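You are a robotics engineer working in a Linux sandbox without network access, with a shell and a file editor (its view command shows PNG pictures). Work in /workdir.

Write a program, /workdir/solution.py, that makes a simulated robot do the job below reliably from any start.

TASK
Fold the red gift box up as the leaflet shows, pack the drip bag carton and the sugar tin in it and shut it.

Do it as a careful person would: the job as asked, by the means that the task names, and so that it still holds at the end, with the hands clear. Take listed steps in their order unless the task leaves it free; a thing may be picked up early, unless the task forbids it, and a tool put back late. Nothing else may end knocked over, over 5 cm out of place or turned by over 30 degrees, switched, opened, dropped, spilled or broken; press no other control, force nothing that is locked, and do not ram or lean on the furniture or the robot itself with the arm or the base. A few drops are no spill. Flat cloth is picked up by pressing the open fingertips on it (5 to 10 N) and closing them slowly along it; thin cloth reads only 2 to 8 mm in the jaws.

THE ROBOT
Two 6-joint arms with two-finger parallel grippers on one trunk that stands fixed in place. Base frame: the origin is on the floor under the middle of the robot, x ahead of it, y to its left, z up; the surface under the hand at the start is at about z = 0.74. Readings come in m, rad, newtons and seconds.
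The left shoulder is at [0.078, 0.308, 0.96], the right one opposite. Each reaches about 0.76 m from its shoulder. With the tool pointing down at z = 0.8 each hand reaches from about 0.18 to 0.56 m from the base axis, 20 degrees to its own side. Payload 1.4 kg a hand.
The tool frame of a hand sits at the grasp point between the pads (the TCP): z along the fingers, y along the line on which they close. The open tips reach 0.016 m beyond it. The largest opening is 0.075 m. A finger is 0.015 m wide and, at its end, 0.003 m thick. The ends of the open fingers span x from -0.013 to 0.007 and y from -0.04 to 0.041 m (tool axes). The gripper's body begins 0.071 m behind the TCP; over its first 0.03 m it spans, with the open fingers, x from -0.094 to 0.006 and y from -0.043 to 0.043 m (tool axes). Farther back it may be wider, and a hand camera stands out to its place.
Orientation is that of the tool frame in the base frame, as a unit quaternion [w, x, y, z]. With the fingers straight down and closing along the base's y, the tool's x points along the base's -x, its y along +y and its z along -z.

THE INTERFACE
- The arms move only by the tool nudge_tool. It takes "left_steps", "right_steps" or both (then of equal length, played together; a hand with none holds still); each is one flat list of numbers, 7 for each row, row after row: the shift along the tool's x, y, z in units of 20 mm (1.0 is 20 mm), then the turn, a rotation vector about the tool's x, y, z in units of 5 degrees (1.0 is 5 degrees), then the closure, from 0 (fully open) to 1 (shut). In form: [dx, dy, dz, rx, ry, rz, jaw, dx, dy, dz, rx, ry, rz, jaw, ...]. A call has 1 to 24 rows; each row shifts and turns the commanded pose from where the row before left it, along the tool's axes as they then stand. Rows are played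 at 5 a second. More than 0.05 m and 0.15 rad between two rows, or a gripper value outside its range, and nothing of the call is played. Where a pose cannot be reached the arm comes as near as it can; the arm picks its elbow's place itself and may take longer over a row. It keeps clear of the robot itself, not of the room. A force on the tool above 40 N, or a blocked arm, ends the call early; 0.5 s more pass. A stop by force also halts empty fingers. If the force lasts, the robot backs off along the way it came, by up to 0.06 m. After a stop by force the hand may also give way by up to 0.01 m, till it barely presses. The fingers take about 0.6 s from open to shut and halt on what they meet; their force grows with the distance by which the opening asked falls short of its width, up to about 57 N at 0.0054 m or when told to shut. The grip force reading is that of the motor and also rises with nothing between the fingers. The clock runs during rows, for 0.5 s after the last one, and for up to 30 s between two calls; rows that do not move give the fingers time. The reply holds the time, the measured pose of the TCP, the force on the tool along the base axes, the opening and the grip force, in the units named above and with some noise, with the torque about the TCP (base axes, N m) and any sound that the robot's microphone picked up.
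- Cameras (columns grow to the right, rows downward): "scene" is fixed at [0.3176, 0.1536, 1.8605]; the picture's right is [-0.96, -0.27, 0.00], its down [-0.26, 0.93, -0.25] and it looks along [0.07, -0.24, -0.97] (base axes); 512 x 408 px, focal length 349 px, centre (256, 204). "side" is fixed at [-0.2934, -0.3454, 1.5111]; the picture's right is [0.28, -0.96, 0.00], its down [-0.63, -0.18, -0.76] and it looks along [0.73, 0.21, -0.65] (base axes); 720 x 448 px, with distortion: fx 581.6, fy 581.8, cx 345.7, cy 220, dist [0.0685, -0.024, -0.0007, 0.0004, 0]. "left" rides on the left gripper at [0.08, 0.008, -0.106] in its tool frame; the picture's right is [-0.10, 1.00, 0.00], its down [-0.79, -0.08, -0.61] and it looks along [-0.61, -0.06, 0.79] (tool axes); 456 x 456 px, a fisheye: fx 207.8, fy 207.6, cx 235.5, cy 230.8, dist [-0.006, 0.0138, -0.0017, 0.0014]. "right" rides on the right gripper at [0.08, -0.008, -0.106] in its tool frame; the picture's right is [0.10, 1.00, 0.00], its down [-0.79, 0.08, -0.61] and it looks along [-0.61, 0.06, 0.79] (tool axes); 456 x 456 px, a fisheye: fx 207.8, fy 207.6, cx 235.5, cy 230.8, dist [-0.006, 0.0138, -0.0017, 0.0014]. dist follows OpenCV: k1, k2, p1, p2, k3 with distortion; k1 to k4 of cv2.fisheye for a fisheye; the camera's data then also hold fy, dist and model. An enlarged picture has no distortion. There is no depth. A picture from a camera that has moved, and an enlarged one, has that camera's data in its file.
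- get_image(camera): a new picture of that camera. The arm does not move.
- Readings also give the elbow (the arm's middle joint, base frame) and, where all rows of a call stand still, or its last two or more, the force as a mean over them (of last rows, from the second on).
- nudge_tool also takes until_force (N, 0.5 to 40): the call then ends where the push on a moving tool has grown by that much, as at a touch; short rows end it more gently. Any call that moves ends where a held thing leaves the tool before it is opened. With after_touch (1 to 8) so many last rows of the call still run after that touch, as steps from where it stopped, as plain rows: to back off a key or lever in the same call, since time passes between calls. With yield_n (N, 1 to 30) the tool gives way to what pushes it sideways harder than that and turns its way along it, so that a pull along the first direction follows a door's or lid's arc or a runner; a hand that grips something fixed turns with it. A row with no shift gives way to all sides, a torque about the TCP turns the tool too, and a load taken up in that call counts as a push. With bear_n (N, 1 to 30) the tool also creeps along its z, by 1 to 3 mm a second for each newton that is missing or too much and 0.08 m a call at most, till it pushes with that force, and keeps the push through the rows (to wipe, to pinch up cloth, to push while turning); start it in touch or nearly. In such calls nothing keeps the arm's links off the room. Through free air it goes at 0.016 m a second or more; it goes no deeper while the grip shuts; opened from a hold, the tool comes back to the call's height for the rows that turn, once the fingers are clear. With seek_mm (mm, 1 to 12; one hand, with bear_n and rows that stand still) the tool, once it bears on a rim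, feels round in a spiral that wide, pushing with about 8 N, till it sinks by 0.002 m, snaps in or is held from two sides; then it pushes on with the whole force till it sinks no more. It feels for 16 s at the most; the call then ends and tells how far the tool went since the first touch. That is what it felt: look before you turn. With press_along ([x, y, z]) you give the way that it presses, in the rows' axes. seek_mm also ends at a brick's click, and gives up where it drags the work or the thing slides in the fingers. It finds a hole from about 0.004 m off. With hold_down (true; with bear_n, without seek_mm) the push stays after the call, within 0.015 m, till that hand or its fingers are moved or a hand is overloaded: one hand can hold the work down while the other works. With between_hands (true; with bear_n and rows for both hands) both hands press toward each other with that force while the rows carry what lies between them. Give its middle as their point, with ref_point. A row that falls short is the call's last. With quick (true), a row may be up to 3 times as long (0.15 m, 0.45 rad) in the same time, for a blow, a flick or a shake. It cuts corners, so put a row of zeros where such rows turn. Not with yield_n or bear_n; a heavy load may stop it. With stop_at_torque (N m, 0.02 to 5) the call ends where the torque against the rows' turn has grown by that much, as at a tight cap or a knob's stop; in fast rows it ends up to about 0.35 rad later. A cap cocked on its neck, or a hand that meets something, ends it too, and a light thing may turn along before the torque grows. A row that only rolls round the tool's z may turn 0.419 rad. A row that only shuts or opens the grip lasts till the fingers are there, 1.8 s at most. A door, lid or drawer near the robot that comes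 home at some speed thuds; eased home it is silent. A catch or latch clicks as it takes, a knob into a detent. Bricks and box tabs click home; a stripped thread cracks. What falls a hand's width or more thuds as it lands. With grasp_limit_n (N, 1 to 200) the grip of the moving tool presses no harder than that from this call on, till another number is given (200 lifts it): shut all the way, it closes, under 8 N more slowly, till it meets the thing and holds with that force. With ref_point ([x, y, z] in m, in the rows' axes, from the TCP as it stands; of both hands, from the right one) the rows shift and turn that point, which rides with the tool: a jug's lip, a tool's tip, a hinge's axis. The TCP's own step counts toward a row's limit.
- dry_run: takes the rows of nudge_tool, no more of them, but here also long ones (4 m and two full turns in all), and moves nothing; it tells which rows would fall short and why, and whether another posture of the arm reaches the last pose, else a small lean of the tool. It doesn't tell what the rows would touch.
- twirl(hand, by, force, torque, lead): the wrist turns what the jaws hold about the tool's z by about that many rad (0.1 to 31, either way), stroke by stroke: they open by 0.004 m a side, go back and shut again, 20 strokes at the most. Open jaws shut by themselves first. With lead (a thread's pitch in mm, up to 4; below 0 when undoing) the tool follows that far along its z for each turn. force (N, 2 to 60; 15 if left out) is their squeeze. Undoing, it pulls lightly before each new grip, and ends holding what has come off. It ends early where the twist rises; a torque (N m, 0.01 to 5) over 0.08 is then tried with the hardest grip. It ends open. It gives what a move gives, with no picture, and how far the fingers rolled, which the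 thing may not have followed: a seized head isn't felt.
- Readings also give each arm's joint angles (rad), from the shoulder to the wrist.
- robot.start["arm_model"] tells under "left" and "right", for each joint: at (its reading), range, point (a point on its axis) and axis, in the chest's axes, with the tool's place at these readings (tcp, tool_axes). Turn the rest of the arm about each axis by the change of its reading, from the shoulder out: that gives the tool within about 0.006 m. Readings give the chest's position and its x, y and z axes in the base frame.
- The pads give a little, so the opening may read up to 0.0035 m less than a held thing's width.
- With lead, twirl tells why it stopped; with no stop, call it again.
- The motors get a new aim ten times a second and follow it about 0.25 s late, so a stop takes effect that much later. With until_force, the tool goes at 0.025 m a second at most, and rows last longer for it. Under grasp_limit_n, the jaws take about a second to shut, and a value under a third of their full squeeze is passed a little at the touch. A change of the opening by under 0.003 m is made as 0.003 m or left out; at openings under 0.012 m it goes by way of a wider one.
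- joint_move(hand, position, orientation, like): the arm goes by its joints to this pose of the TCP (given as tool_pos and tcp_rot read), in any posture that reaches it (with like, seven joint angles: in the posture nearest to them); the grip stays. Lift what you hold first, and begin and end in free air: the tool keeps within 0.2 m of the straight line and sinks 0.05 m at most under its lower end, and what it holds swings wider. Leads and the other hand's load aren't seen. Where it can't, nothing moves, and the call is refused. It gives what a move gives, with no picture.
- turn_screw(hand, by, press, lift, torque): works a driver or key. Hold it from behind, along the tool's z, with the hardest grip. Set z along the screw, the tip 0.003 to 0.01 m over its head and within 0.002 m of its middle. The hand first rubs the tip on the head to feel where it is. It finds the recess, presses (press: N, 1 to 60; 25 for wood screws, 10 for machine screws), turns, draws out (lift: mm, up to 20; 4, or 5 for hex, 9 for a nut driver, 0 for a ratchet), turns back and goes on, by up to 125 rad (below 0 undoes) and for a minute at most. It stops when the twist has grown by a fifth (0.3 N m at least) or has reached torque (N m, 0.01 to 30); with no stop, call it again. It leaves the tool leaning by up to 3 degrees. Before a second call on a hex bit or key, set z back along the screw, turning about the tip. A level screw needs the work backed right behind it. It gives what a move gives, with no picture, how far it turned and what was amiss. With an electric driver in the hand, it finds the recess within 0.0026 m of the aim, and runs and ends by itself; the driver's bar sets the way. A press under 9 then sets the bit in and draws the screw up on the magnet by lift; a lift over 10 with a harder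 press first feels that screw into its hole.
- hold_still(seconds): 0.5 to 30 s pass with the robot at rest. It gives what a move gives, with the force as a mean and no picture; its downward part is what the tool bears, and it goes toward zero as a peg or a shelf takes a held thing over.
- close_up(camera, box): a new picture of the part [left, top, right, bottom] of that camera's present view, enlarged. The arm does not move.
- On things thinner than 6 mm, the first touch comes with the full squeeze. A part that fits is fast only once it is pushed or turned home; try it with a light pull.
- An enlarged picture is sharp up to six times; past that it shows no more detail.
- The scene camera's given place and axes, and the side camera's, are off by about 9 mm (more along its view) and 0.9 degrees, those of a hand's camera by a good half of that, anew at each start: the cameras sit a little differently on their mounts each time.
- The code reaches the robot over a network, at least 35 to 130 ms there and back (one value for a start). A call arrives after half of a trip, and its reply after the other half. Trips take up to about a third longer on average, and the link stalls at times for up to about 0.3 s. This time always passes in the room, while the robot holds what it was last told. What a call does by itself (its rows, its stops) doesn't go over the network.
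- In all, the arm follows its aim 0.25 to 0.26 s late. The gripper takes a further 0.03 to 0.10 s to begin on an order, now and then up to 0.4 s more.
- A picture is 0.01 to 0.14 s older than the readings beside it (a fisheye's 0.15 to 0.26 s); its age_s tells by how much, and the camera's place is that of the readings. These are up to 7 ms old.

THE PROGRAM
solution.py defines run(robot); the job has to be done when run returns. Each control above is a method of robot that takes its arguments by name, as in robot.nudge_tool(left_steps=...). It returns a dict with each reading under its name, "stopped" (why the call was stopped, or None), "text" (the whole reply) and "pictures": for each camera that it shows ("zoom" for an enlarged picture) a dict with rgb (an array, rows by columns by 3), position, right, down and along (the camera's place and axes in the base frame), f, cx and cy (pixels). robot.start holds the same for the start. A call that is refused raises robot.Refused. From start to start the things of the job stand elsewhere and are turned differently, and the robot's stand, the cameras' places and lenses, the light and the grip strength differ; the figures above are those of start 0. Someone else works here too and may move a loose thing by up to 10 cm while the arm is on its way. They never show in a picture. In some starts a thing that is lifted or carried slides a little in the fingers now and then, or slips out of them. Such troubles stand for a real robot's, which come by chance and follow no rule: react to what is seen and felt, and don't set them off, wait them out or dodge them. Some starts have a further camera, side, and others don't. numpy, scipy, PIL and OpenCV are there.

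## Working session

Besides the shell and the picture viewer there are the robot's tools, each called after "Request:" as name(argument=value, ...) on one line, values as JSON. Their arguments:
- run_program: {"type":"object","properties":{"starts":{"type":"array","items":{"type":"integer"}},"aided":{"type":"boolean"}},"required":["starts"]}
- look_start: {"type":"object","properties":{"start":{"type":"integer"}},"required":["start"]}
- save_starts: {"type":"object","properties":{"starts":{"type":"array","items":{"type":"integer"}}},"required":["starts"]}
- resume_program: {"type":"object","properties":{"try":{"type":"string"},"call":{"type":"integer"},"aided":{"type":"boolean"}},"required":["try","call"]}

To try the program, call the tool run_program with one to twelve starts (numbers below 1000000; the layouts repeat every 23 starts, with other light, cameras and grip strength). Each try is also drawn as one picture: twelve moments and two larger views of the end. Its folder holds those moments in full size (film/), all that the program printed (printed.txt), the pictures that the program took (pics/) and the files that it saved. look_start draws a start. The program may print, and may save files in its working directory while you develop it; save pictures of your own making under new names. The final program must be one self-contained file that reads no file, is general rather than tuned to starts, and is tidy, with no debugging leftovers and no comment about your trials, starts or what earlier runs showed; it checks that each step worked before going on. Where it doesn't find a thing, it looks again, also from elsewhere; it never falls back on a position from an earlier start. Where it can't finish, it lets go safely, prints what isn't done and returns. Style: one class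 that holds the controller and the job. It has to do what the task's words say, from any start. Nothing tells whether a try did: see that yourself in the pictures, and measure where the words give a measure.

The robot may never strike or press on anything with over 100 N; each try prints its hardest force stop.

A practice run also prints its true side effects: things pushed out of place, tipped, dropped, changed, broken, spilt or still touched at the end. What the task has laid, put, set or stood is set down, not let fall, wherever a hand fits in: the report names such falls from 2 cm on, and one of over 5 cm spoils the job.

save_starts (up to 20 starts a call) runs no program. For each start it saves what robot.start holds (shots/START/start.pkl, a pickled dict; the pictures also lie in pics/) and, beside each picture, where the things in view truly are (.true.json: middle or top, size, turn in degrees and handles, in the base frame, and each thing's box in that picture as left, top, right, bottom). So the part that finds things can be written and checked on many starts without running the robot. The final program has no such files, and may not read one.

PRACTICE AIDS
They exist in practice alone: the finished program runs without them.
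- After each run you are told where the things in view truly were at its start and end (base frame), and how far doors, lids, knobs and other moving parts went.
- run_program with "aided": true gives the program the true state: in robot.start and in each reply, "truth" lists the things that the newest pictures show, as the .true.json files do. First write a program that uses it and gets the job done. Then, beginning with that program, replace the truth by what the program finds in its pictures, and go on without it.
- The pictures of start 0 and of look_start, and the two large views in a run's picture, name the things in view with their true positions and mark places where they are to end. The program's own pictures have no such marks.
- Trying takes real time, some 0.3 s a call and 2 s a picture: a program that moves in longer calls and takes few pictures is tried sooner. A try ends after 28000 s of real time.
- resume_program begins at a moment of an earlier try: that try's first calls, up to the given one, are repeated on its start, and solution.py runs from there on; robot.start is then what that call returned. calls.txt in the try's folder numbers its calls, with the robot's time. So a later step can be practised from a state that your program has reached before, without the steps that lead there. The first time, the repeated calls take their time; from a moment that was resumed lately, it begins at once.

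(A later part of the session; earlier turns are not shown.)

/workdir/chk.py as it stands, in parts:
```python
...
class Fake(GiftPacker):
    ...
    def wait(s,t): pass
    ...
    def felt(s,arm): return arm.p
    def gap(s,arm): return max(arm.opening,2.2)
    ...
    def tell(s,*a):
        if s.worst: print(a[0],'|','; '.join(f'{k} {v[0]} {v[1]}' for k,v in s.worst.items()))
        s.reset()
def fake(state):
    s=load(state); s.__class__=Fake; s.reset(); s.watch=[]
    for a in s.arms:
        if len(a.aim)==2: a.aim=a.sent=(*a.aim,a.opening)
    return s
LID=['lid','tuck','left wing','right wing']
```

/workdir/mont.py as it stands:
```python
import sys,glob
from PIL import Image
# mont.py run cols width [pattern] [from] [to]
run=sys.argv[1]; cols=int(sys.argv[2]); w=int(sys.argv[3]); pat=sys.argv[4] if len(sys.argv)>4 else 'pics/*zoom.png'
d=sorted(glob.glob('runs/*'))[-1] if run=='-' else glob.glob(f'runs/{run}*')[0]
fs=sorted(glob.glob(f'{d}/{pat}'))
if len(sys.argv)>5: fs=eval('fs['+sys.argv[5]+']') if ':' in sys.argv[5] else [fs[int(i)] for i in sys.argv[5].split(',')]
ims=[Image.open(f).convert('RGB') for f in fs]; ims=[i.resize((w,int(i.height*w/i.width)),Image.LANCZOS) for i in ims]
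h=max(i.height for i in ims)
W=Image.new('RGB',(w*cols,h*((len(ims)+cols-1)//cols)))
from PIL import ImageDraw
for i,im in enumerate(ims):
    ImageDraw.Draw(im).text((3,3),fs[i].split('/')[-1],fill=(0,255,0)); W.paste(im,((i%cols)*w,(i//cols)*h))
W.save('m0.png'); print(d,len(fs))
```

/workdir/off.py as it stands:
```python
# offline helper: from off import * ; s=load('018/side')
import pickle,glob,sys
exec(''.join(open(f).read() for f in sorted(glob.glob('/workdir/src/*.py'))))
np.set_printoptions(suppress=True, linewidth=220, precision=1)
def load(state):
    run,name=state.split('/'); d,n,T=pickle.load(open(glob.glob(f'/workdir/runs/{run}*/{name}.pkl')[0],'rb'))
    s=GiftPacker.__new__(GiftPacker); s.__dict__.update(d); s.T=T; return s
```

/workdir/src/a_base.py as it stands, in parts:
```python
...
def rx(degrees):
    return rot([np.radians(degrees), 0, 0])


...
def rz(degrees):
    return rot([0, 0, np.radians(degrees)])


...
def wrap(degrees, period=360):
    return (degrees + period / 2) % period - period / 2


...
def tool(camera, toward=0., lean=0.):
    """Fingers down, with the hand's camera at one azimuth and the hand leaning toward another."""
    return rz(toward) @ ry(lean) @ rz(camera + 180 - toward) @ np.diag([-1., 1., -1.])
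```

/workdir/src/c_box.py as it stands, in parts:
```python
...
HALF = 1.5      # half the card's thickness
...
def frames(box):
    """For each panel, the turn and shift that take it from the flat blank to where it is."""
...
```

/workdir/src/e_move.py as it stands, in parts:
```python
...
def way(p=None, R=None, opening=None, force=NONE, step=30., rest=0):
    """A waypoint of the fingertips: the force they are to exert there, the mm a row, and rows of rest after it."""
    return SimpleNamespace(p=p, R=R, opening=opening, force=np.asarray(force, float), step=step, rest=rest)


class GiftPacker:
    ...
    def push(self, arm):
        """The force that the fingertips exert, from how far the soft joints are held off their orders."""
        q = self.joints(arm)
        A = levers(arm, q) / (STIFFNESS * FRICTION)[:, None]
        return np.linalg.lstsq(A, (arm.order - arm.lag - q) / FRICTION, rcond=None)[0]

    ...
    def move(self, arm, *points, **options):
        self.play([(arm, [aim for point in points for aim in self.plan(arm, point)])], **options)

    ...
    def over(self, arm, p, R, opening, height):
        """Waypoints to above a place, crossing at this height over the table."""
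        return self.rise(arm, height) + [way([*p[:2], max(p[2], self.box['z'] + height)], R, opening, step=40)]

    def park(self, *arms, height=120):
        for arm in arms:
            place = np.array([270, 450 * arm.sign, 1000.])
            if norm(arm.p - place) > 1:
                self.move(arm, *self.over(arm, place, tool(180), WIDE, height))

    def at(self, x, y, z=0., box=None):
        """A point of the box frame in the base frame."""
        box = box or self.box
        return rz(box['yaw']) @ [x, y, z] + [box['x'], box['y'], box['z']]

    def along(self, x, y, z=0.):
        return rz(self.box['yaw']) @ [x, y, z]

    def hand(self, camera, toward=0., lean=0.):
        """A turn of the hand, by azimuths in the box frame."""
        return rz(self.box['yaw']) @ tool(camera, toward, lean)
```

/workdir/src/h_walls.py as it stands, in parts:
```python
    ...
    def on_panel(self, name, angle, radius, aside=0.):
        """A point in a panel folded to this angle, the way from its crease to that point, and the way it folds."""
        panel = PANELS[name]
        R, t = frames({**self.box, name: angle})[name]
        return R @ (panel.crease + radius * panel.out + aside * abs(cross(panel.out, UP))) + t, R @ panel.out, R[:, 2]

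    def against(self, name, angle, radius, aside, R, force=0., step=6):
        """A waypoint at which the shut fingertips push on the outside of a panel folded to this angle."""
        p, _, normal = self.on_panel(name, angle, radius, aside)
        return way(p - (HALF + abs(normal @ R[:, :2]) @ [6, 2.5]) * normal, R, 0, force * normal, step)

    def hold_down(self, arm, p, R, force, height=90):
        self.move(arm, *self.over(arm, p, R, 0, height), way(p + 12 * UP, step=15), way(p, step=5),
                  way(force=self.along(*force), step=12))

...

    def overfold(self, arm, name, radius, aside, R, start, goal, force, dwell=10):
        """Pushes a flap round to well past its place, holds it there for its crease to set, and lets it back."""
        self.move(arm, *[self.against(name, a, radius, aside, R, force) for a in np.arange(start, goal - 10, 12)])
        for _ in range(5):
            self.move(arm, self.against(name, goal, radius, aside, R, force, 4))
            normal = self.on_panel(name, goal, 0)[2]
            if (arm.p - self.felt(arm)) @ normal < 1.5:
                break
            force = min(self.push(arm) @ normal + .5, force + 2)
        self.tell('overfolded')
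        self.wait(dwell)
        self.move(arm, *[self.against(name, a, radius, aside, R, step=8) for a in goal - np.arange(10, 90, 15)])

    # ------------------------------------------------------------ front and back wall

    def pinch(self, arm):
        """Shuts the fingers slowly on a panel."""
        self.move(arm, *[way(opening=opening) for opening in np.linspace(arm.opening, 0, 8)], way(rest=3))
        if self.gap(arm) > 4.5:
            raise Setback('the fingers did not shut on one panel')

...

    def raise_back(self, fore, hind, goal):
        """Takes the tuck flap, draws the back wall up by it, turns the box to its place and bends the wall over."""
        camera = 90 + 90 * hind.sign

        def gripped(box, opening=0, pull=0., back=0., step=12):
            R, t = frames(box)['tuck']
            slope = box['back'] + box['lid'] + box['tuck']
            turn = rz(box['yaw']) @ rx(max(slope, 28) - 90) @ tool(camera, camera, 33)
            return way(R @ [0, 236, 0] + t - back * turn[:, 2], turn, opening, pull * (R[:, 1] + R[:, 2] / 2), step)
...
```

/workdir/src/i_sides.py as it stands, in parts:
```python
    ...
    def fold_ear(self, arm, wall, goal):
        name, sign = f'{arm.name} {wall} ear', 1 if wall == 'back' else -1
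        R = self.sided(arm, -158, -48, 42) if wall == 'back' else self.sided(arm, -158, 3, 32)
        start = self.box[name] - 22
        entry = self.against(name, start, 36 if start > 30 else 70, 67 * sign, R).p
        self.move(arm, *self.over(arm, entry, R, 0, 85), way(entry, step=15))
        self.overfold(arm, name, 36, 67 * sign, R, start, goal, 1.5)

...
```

Request:
resume_program(try="037_start1", call=141, aided=true)

```text
start 1: the program ran to its end; ended at 595 s after 47 calls; force stops 0; side effects: gift box is still touched; picture: runs/040_start1/film.png
truly, at the start (base frame, m): red gift box middle [0.446, -0.007, 0.747], turned -59.0 degrees; drip bag carton middle [0.507, 0.315, 0.754], turned -146.0 degrees; red gift box inside top [0.45, -0.005, 0.748], turned -59.0 degrees; sugar tin middle [0.461, -0.354, 0.754], turned -160.0 degrees; red gift box left inner wall middle [0.348, 0.154, 0.747], turned to 0.0 degrees (shut 90.0, open 0.0); red gift box left wall top middle [0.365, 0.127, 0.747], turned to 0.0 degrees (shut 90.0, open 0.0)
truly, at the end (base frame, m): red gift box middle [0.343, 0.009, 0.747], turned -89.0 degrees; drip bag carton middle [0.507, 0.315, 0.754], turned -146.0 degrees; red gift box inside top [0.347, 0.009, 0.748], turned -89.0 degrees; sugar tin middle [0.461, -0.354, 0.754], turned -160.0 degrees; red gift box front wall middle [0.28, 0.008, 0.774], turned to 72.1 degrees (shut 90.0, open 0.0); red gift box right inner wall middle [0.347, -0.178, 0.754], turned to 9.1 degrees (shut 90.0, open 0.0); red gift box left outer wall middle [0.341, 0.132, 0.747], turned to 0.1 degrees (shut 90.0, open 0.0); red gift box left front ear middle [0.278, 0.121, 0.773], turned to -1.1 degrees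 (shut 90.0, open 0.0); red gift box right wall top middle [0.346, -0.147, 0.747], turned to 3.8 degrees (shut 90.0, open 0.0); red gift box back wall middle [0.42, 0.01, 0.765], turned to 39.4 degrees (shut 90.0, open 0.0); red gift box left back ear middle [0.416, 0.124, 0.765], turned to 0.4 degrees (shut 90.0, open 0.0); red gift box left wall top middle [0.34, 0.165, 0.747], turned to -0.1 degrees (shut 90.0, open 0.0); red gift box right outer wall middle [0.345, -0.114, 0.747], turned to -0.0 degrees (shut 90.0, open 0.0); red gift box right front ear middle [0.305, -0.08, 0.781], turned to 94.6 degrees (shut 90.0, open 0.0); red gift box lid middle [0.442, 0.011, 0.837], turned to 51.7 degrees (shut 90.0, open 0.0); red gift box left lid wing middle [0.439, 0.114, 0.837], turned to 1.0 degrees (shut 90.0, open 0.0)
truly, parts that move: red gift box left inner wall turns from 90 (shut) to 0 (open) degrees: 0 at the start, -0.1 to 0 on the way, -0.1 at the end; red gift box left wall top turns from 90 (shut) to 0 (open) degrees: 0 at the start, -0.1 to 0 on the way, -0.1 at the end; red gift box front wall turns from 90 (shut) to 0 (open) degrees: 81.6 at the start, 72.1 to 83.2 on the way, 72.1 at the end; red gift box left front ear turns from 90 (shut) to 0 (open) degrees: -1.2 at the start, -1.2 to -1.1 on the way, -1.1 at the end; red gift box left outer wall turns from 90 (shut) to 0 (open) degrees: 0.2 at the start, 0.1 to 1 on the way, 0.1 at the end; red gift box right front ear turns from 90 (shut) to 0 (open) degrees: -1.2 at the start, -1.2 to 158.5 on the way, 94.6 at the end; red gift box back wall turns from 90 (shut) to 0 (open) degrees: -0 at the start, -0 to 82 on the way, 39.4 at the end; red gift box left back ear turns from 90 (shut) to 0 (open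) degrees: 0.5 at the start, 0.4 to 0.5 on the way, 0.4 at the end
```

```bash
cd /workdir && ./L; python mont.py - 3 400 'pics/*zoom.png' ' -3:'
```

```text
[146] gripped 2.5 dbox [0 0 0 0 0] LW=1 lid=14 tuck=13
[150] up dbox [0 -2 0 1 0] back=81 front=79 lid=19 tuck=2
[151] turned dbox [6 -56 1 0 1] back=72 LO=1 lid=22 tuck=14
[152] bent dbox [3 -30 4 1 5] back=39 lid=111 tuck=13
[158] back dbox [-6 -62 0 1 0] back=36 lid=51
[160] SAVED back t=491 real 136 dbox [0 0 0 0 0] 
[162] hold 
[168] overfolded front=72 RFE=158
[170] front RFE=95
[175] overfolded dbox [-1 0 0 0 0] back=39 lid=52 RBE=155
[177] back RBE=92
[188] edge RI=9 RT=4
[188] SAVED edge t=595 real 243 
runs/040_start1 3
```

```bash
cd /workdir
python - <<'E'
s=open('src/h_walls.py').read()
a=s.index("    def overfold"); b=s.index("    # ------------------------------------------------------------ front and back")
s=s[:a]+'''    def overfold(self, arm, name, radius, aside, turn, start, goal, force, dwell):
        """Pushes a panel round to well past its place, holds it there for its crease to set, and lets it back."""
        def touching(a, push=0., step=6):
            return self.against(name, a, radius, aside, turn(a), push, step)

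        self.move(arm, *[touching(a, force * share) for a, share in zip(np.linspace(start, goal - 25, 9), np.linspace(.2, 1, 9))])
        for _ in range(12):
            normal = self.on_panel(name, goal - 10, 0)[2]
            short = np.degrees((touching(goal).p - self.felt(arm)) @ normal / radius)
            if short < 2 or force > 16:
                break
            force = max(force, self.push(arm) @ normal + .5)
            self.move(arm, touching(goal - max(0, short - 25), force, 4))
        self.tell('overfolded', int(short), int(force))
        self.wait(dwell)
        self.move(arm, *[touching(goal - back, min(force, 5) * share, 8)
                         for back, share in ((10, .7), (25, .4), (40, .2), (55, 0), (70, 0), (85, 0))])

'''+s[b:]
a=s.index("    def raise_back")
s=s[:a]+'''    def draw_back_up(self, hind):
        """Takes the tuck flap and draws the back wall upright by it. It springs back to about half of that."""
        camera = 90 + 90 * hind.sign

        def gripped(opening=0, pull=0., away=0., step=12, **angles):
            box = {**self.box, **angles}
            R, t = frames(box)['tuck']
            turn = rz(box['yaw']) @ rx(max(box['back'] + box['lid'] + box['tuck'], 28) - 90) @ tool(camera, camera, 25)
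            return way(R @ [0, 236, 0] + t - away * turn[:, 2], turn, opening, pull * (R[:, 1] + R[:, 2] / 2), step)

        height = gripped().p[2] - self.box['z']
        back = self.box['back'] + max(0, 30 - height) / 3.1
        before = gripped(60, away=70, step=20, back=back)
        self.move(hind, *self.over(hind, before.p, before.R, 60, 130), before,
                  way(gripped(back=back).p + self.along(0, 62), step=10), gripped(60, step=8, back=back))
        self.pinch(hind)
        self.tell('gripped', self.gap(hind))
        self.move(hind, *[gripped(pull=3, back=a, lid=10, tuck=-3) for a in np.linspace(22, 92, 6)])
        self.tell('up')
        self.wait(15)
        self.move(hind, *[gripped(back=a, lid=9, tuck=0) for a in (75, 60, 45)], way(opening=30, rest=4),
                  gripped(30, away=70, back=45, lid=9, tuck=0))

    def push_back_over(self, hind, goal):
        def turn(a):
            return self.hand(90 + 90 * hind.sign, 90, np.interp(a, [60, 130], [63, 42]))

        self.move(hind, way(self.at(0, 280, 110), turn(0), 0), way(self.at(0, 250, 36), step=20),
                  way(self.at(0, 130, 30), step=15))
        self.overfold(hind, 'back', 45, 0, turn, 40, goal, 4, 40)
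        self.move(hind, way(self.at(0, 240, 50), step=15))

    def turn_box(self, arm, goal):
        """Slides the box to a new pose by its front wall."""
        def gripped(share, opening=0, away=0., step=12):
            box = {**self.box, **{key: self.box[key] + share * wrap(goal[key] - self.box[key], period)
                                  for key, period in (('x', 4000), ('y', 4000), ('yaw', 360))}}
            R = rz(box['yaw']) @ tool(90 + 90 * arm.sign, 90 + 90 * arm.sign, 35)
            return way(self.at(-25 * arm.sign, -55, 26, box) - away * R[:, 2], R, opening, step=step)

        above = gripped(0, 50, 70, 20)
        self.move(arm, way([300, 150 * arm.sign, self.box['z'] + 250], above.R, 50),
                  way([*gripped(0, away=130).p[:2], self.box['z'] + 240]), above, gripped(0, 50))
        self.pinch(arm)
        self.tell('gripped')
        self.move(arm, *map(gripped, np.linspace(0, 1, 7)[1:]))
        self.tell('turned')
        self.move(arm, way(opening=30, rest=4), gripped(1, 30, 80))
        self.box.update(goal)
'''
open('src/h_walls.py','w').write(s)
s=open('src/i_sides.py').read()
s=s.replace("67 * sign, R, start, goal, 1.5)","67 * sign, lambda a: R, start, goal, 1.5, 10)")
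open('src/i_sides.py','w').write(s)
E
cat > t.py <<'E'
from chk import *
s=fake('037/front'); L,F=s.left,s.right
s.hold_down(F,s.at(0,-12,HALF),s.hand(180,-90,25),(0,0,-22))
s.draw_back_up(L); s.box.update(back=42,lid=9); s.watch=LID; s.tell('drawn')
s.push_back_over(L,145); s.box.update(back=88,lid=-10);s.tell('pushed')
s.park(F); s.park(L); s.tell('parked')
s.turn_box(L,dict(x=400,y=0,yaw=-90)); s.tell('end')
E
python t.py
```

```text
overfolded | l hits lid -52 plate[0, 27, 35]; l hits right wing -12 plate[0, 88, 29]; l hits tuck -26 motor[0, 61, 44]; l hits left wing -11 cam[0, 45, 44]
pushed | l hits lid -52 f2-1[0, 74, 40]; l hits right wing -12 plate[0, 28, 37]; l hits tuck -25 motor[0, 63, 44]; l hits left wing -9 cam[0, 51, 45]
parked | l IK -4 [0, 302, 120] q[-0.2, 1.1, 1.1, 1.5, 0.6, -0.5]
gripped | l plate 19 cam[-65, -55, 83]
turned | l hits lid -35 plate[-87, 50, 26]; l hits left wing -25 slide[-87, 50, 26]; l hits tuck -17 j5[-88, 65, 26]
end | l hits lid -32 f2+1[-89, 71, 35]; l hits tuck -26 plate[-90, 84, 54]; l hits left wing -25 f1-1[-89, 71, 35]
```

```bash
cd /workdir && ls && wc -l src/*.py dev.py chk.py
```

```text
L
__pycache__
body.py
calfit.pkl
chk.py
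dev.py
geo.py
kin.py
m0.png
m1.png
m2.png
mk
mont.py
off.py
old
pics
rect.png
runs
shots
solution.py
src
start0
state.pkl
t.py
   78 src/a_base.py
   86 src/b_arm.py
   85 src/c_box.py
  169 src/d_see.py
  207 src/e_move.py
  112 src/f_look.py
   48 src/g_drag.py
  140 src/h_walls.py
   48 src/i_sides.py
   78 dev.py
   49 chk.py
 1100 total
```

```bash
cd /workdir && cat src/a_base.py src/b_arm.py src/c_box.py
```

```text
"""Folds a roll-end gift box from its flat blank, packs two things in it and shuts it.

Lengths are in mm, forces in N and angles in degrees; only joint angles are in rad.
The box frame lies in the middle of the box's floor: X to its right, Y toward the lid, Z up.
"""
import re
from types import SimpleNamespace

import cv2
import numpy as np
from scipy.optimize import least_squares
from scipy.spatial.transform import Rotation

UP = np.array([0., 0., 1.])
NONE = np.zeros(3)


# ---------------------------------------------------------------- geometry

def rot(vector):
    return cv2.Rodrigues(np.asarray(vector, float))[0]


def rotvec(matrix):
    return cv2.Rodrigues(matrix)[0].ravel()


def rx(degrees):
    return rot([np.radians(degrees), 0, 0])


def ry(degrees):
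    return rot([0, np.radians(degrees), 0])


def rz(degrees):
    return rot([0, 0, np.radians(degrees)])


def cos(degrees):
    return np.cos(np.radians(degrees))


def sin(degrees):
    return np.sin(np.radians(degrees))


def wrap(degrees, period=360):
    return (degrees + period / 2) % period - period / 2


def azimuth(vector):
    return np.degrees(np.arctan2(vector[1], vector[0]))


def norm(vector):
    return np.linalg.norm(vector, axis=-1)


def unit(vector):
    return vector / (norm(vector)[..., None] + 1e-12)


def dot(a, b):
    return (a * b).sum(-1)


def cross(a, b):
    return a[..., [1, 2, 0]] * b[..., [2, 0, 1]] - a[..., [2, 0, 1]] * b[..., [1, 2, 0]]


def from_axes(*axes):
    return Rotation.from_matrix(np.array(axes).T).as_matrix()


def tool(camera, toward=0., lean=0.):
    """Fingers down, with the hand's camera at one azimuth and the hand leaning toward another."""
    return rz(toward) @ ry(lean) @ rz(camera + 180 - toward) @ np.diag([-1., 1., -1.])


# ---------------------------------------------------------------- arms

TIP = np.array([0., 0., 16.])
WIDE = 75.
JOINTS = [0, 1, 3, 4, 5, 6]
STIFFNESS = np.array([80e3, 80e3, 80e3, 10e3, 10e3, 10e3])      # N mm per rad
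FRICTION = np.array([.004, .007, .007, .006, .005, .005])        # rad by which a joint trails
FLEX = np.radians([.04, .04, .04, .2, .2, .2]) / 1000            # rad per N mm, past the motor
PLAY = np.radians(.12)
LINK_WEIGHTS = np.array([14.7, 9.8, 4.4, 3.9, 7.4])
# Spread of what is calibrated: joint zeros, tilt and shift of the stand, turn and shift of the camera.
ERROR_SPREAD = np.r_[np.radians([.7, 1, 1, 2, 2, 2, .5, 1.5]), 5, 4, 3, np.radians([.5, .5, .5]), 6, 6, 6]


def chain(arm, q):
    """The fingertips' pose and the joints' places and axes, by the maker's model."""
    R, t = np.eye(3), NONE
    points, axes = np.zeros((6, 3)), np.zeros((6, 3))
    for i in range(6):
        points[i], axes[i] = R @ arm.points[i] + t, R @ arm.axes[i]
        R = R @ rot(arm.axes[i] * (q[i] - arm.zero[i]))
        t = points[i] - R @ arm.points[i]
    return R @ arm.tip + t, R @ arm.turn, points, axes


def solve(arm, p, R, q=None):
    """Link angles that bring the fingertips to a pose, and by how much they miss it.

    At a joint's limit the hand gives up its lean rather than its place.
    """
    tilt = rot([*arm.errors[6:8], 0])
    p, R = arm.points[0] + tilt.T @ (p - arm.points[0] - arm.errors[8:11]), tilt.T @ R
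    low, high = arm.low + arm.errors[:6] + .03, arm.high + arm.errors[:6] - .03
    if q is None:
        q = np.array([np.radians(azimuth(p - arm.points[0])) * arm.axes[0, 2], .7, 1.3, 1.1, 1.57, 0.])
        _, now, _, axes = chain(arm, q)
        q[5] = np.clip(rotvec(R @ now.T) @ axes[5], low[5], high[5])
    for _ in range(30):
        at, now, points, axes = chain(arm, q)
        miss = np.r_[p - at, 200 * rotvec(R @ now.T)]
        J = np.r_[cross(axes, at - points).T, 200 * axes.T]
        step = np.linalg.solve(J.T @ J + 10 * np.eye(6), J.T @ miss)
        free = np.where(step > 0, q < high, q > low)
        if not free.all():
            J, weights = J * free, np.repeat([1, .03], 3)
            step = np.linalg.solve((J.T * weights) @ J + 10 * np.eye(6), J.T @ (weights * miss))
        q = np.clip(q + step * min(1, .4 / (abs(step).max() + 1e-9)), low, high)
        if norm(step) < 2e-4:
            break
    return q, norm(miss)


def levers(arm, q):
    p, _, points, axes = chain(arm, q)
    return cross(axes, p - points)


def slack(arm, q, lag, force=NONE):
    """How far the links stand off their motors, by weight, play and the fingertips' push."""
    p, R, points, axes = chain(arm, q)
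    centres = np.array([points[1:3].mean(0), points[2:4].mean(0), points[4], points[5], p + R @ [-30, 0, -116]])
    torque = np.triu(cross(centres[None] - points[:, None], axes[:, None])[..., 2], -1) @ LINK_WEIGHTS
    torque -= cross(axes, p - points) @ force
    return FLEX * torque + PLAY * np.tanh(torque / 100 - 1.5 * lag / FRICTION * (np.arange(6) == 0))


def true_pose(arm, q, errors):
    p, R = chain(arm, q + errors[:6])[:2]
    tilt = rot([*errors[6:8], 0])
    return arm.points[0] + errors[8:11] + tilt @ (p - arm.points[0]), tilt @ R


def camera_pose(arm, q, errors):
    p, R = true_pose(arm, q, errors)
    return p + R @ (arm.camera[0] + errors[14:17]), R @ rot(errors[11:14]) @ arm.camera[1]


def finger_points(opening, sides):
    """Points on the edges of the fingers, from between their tips, in the tool's axes."""
    z = -np.arange(0., 75, 2)
    heel = np.interp(-z, [0, 61, 74], [-6, -56, -90])
    thickness = np.interp(-z, [0, 28, 74], [2.5, 7, 23])
    return np.concatenate([np.c_[x + 0 * z, side * (opening / 2 + y + 0 * z), z]
                           for side in sides for x in (6, heel) for y in (0, thickness)])


# ---------------------------------------------------------------- the box

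def lay_out_blank():
    """For each panel: its parent, the point of its crease nearest the middle, and its outline."""
    def mirrored(half):
        return half + [(-x, y) for x, y in half[::-1]]

    ear = [(90, 57.2), (136, 57.2), (140, 61.2), (140, 95), (115, 109), (90, 111)]
    wing = [(82.3, 116), (90, 117), (99, 121), (107, 127), (115, 135), (124, 147), (131.8, 160), (131.8, 193.5),
            (82.3, 211)]
    panels = {
        'floor': (None, (0, 0), mirrored([(93.2, -54), (93.2, 54)])),
        'front': ('floor', (0, -54), mirrored([(90.4, -54), (90.4, -112.6), (11, -112.6), (9, -106), (3.5, -102)])),
        'back': ('floor', (0, 54), mirrored([(90.4, 54), (90.4, 113)])),
        'lid': ('back', (0, 113), mirrored([(82.4, 113), (82.4, 217.7)])),
        'tuck': ('lid', (0, 217.7), mirrored([(77.3, 217.7), (77.3, 248), (75.7, 256.3), (71, 263.3), (64, 268),
                                              (56, 269.6)]))}
    for sign, side in ((-1, 'left'), (1, 'right')):
        for name, parent, crease, outline in (
                ('front ear', 'front', 90, [(x, -y) for x, y in ear]),
                ('back ear', 'back', 90, ear),
                ('wing', 'lid', 82.3, wing),
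                ('outer', 'floor', 93.2, [(93.2, -55), (152.6, -55.2), (152.6, 55.2), (93.2, 55)]),
                ('top', f'{side} outer', 152.3, [(152.3, -51.2), (159, -51), (159, 51), (152.3, 51.2)]),
                ('inner', f'{side} top', 159, [(159, -51), (216.2, -48.2), (216.2, 48.2), (159, 51)])):
            panels[f'{side} {name}'] = (parent, (sign * crease, 0), [(sign * x, y) for x, y in outline])
    return {name: make_panel(*panel) for name, panel in panels.items()}


def make_panel(parent, crease, outline):
    crease, outline = np.array([*crease, 0.]), np.array(outline, np.float32)
    return SimpleNamespace(parent=parent, crease=crease, out=unit(crease), outline=outline,
                           length=(outline @ unit(crease)[:2]).max() - norm(crease))


def sample_outline(outline, spacing=4):
    """Points along a polygon and the outward normal at each."""
    points, normals = [], []
    sense = np.sign(cv2.contourArea(outline, True))
    for a, b in zip(outline, np.roll(outline, -1, 0)):
        count = max(1, int(norm(b - a) / spacing))
        for i in range(count):
            points.append([*(a + (b - a) * (i + .5) / count), 0])
            normals.append(sense * unit(np.array([b[1] - a[1], a[0] - b[0], 0.])))
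    return np.array(points), np.array(normals)


def carries(upper, name):
    return name is not None and (name == upper or carries(upper, PANELS[name].parent))


HALF = 1.5      # half the card's thickness
PANELS = lay_out_blank()
RIMS = {name: sample_outline(panel.outline) for name, panel in PANELS.items()}
OWNER = np.concatenate([[i] * len(RIMS[name][0]) for i, name in enumerate(PANELS)])
CARRIED = {upper: np.array([carries(upper, name) for name in PANELS])[OWNER] for upper in PANELS}


def frames(box):
    """For each panel, the turn and shift that take it from the flat blank to where it is."""
    placed = {'floor': (rz(box['yaw']), np.array([box['x'], box['y'], box['z']]))}
    for name, panel in list(PANELS.items())[1:]:
        R, t = placed[panel.parent]
        folded = R @ rot(cross(panel.out, UP) * np.radians(box[name]))
        placed[name] = folded, t + (R - folded) @ panel.crease
    return placed


def rims(placed):
    """Points along the edges of all panels, with the outward and the face normal at each."""
    parts = [(RIMS[name][0] @ R.T + t, RIMS[name][1] @ R.T, np.tile(R[:, 2], (len(RIMS[name][0]), 1)))
             for name, (R, t) in placed.items()]
    return [np.concatenate(part) for part in zip(*parts)]


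def motion(placed, key, points, index):
    """How these rim points move for a unit change in one figure of the box."""
    if key in ('x', 'y', 'z'):
        return np.tile(np.eye(3)['xyz'.index(key)], (len(points), 1))
    if key == 'yaw':
        return np.radians(cross(UP, points - placed['floor'][1]))
    (R, t), panel = placed[key], PANELS[key]
    return np.radians(cross(R @ cross(panel.out, UP), points - R @ panel.crease - t)) * CARRIED[key][index, None]
```

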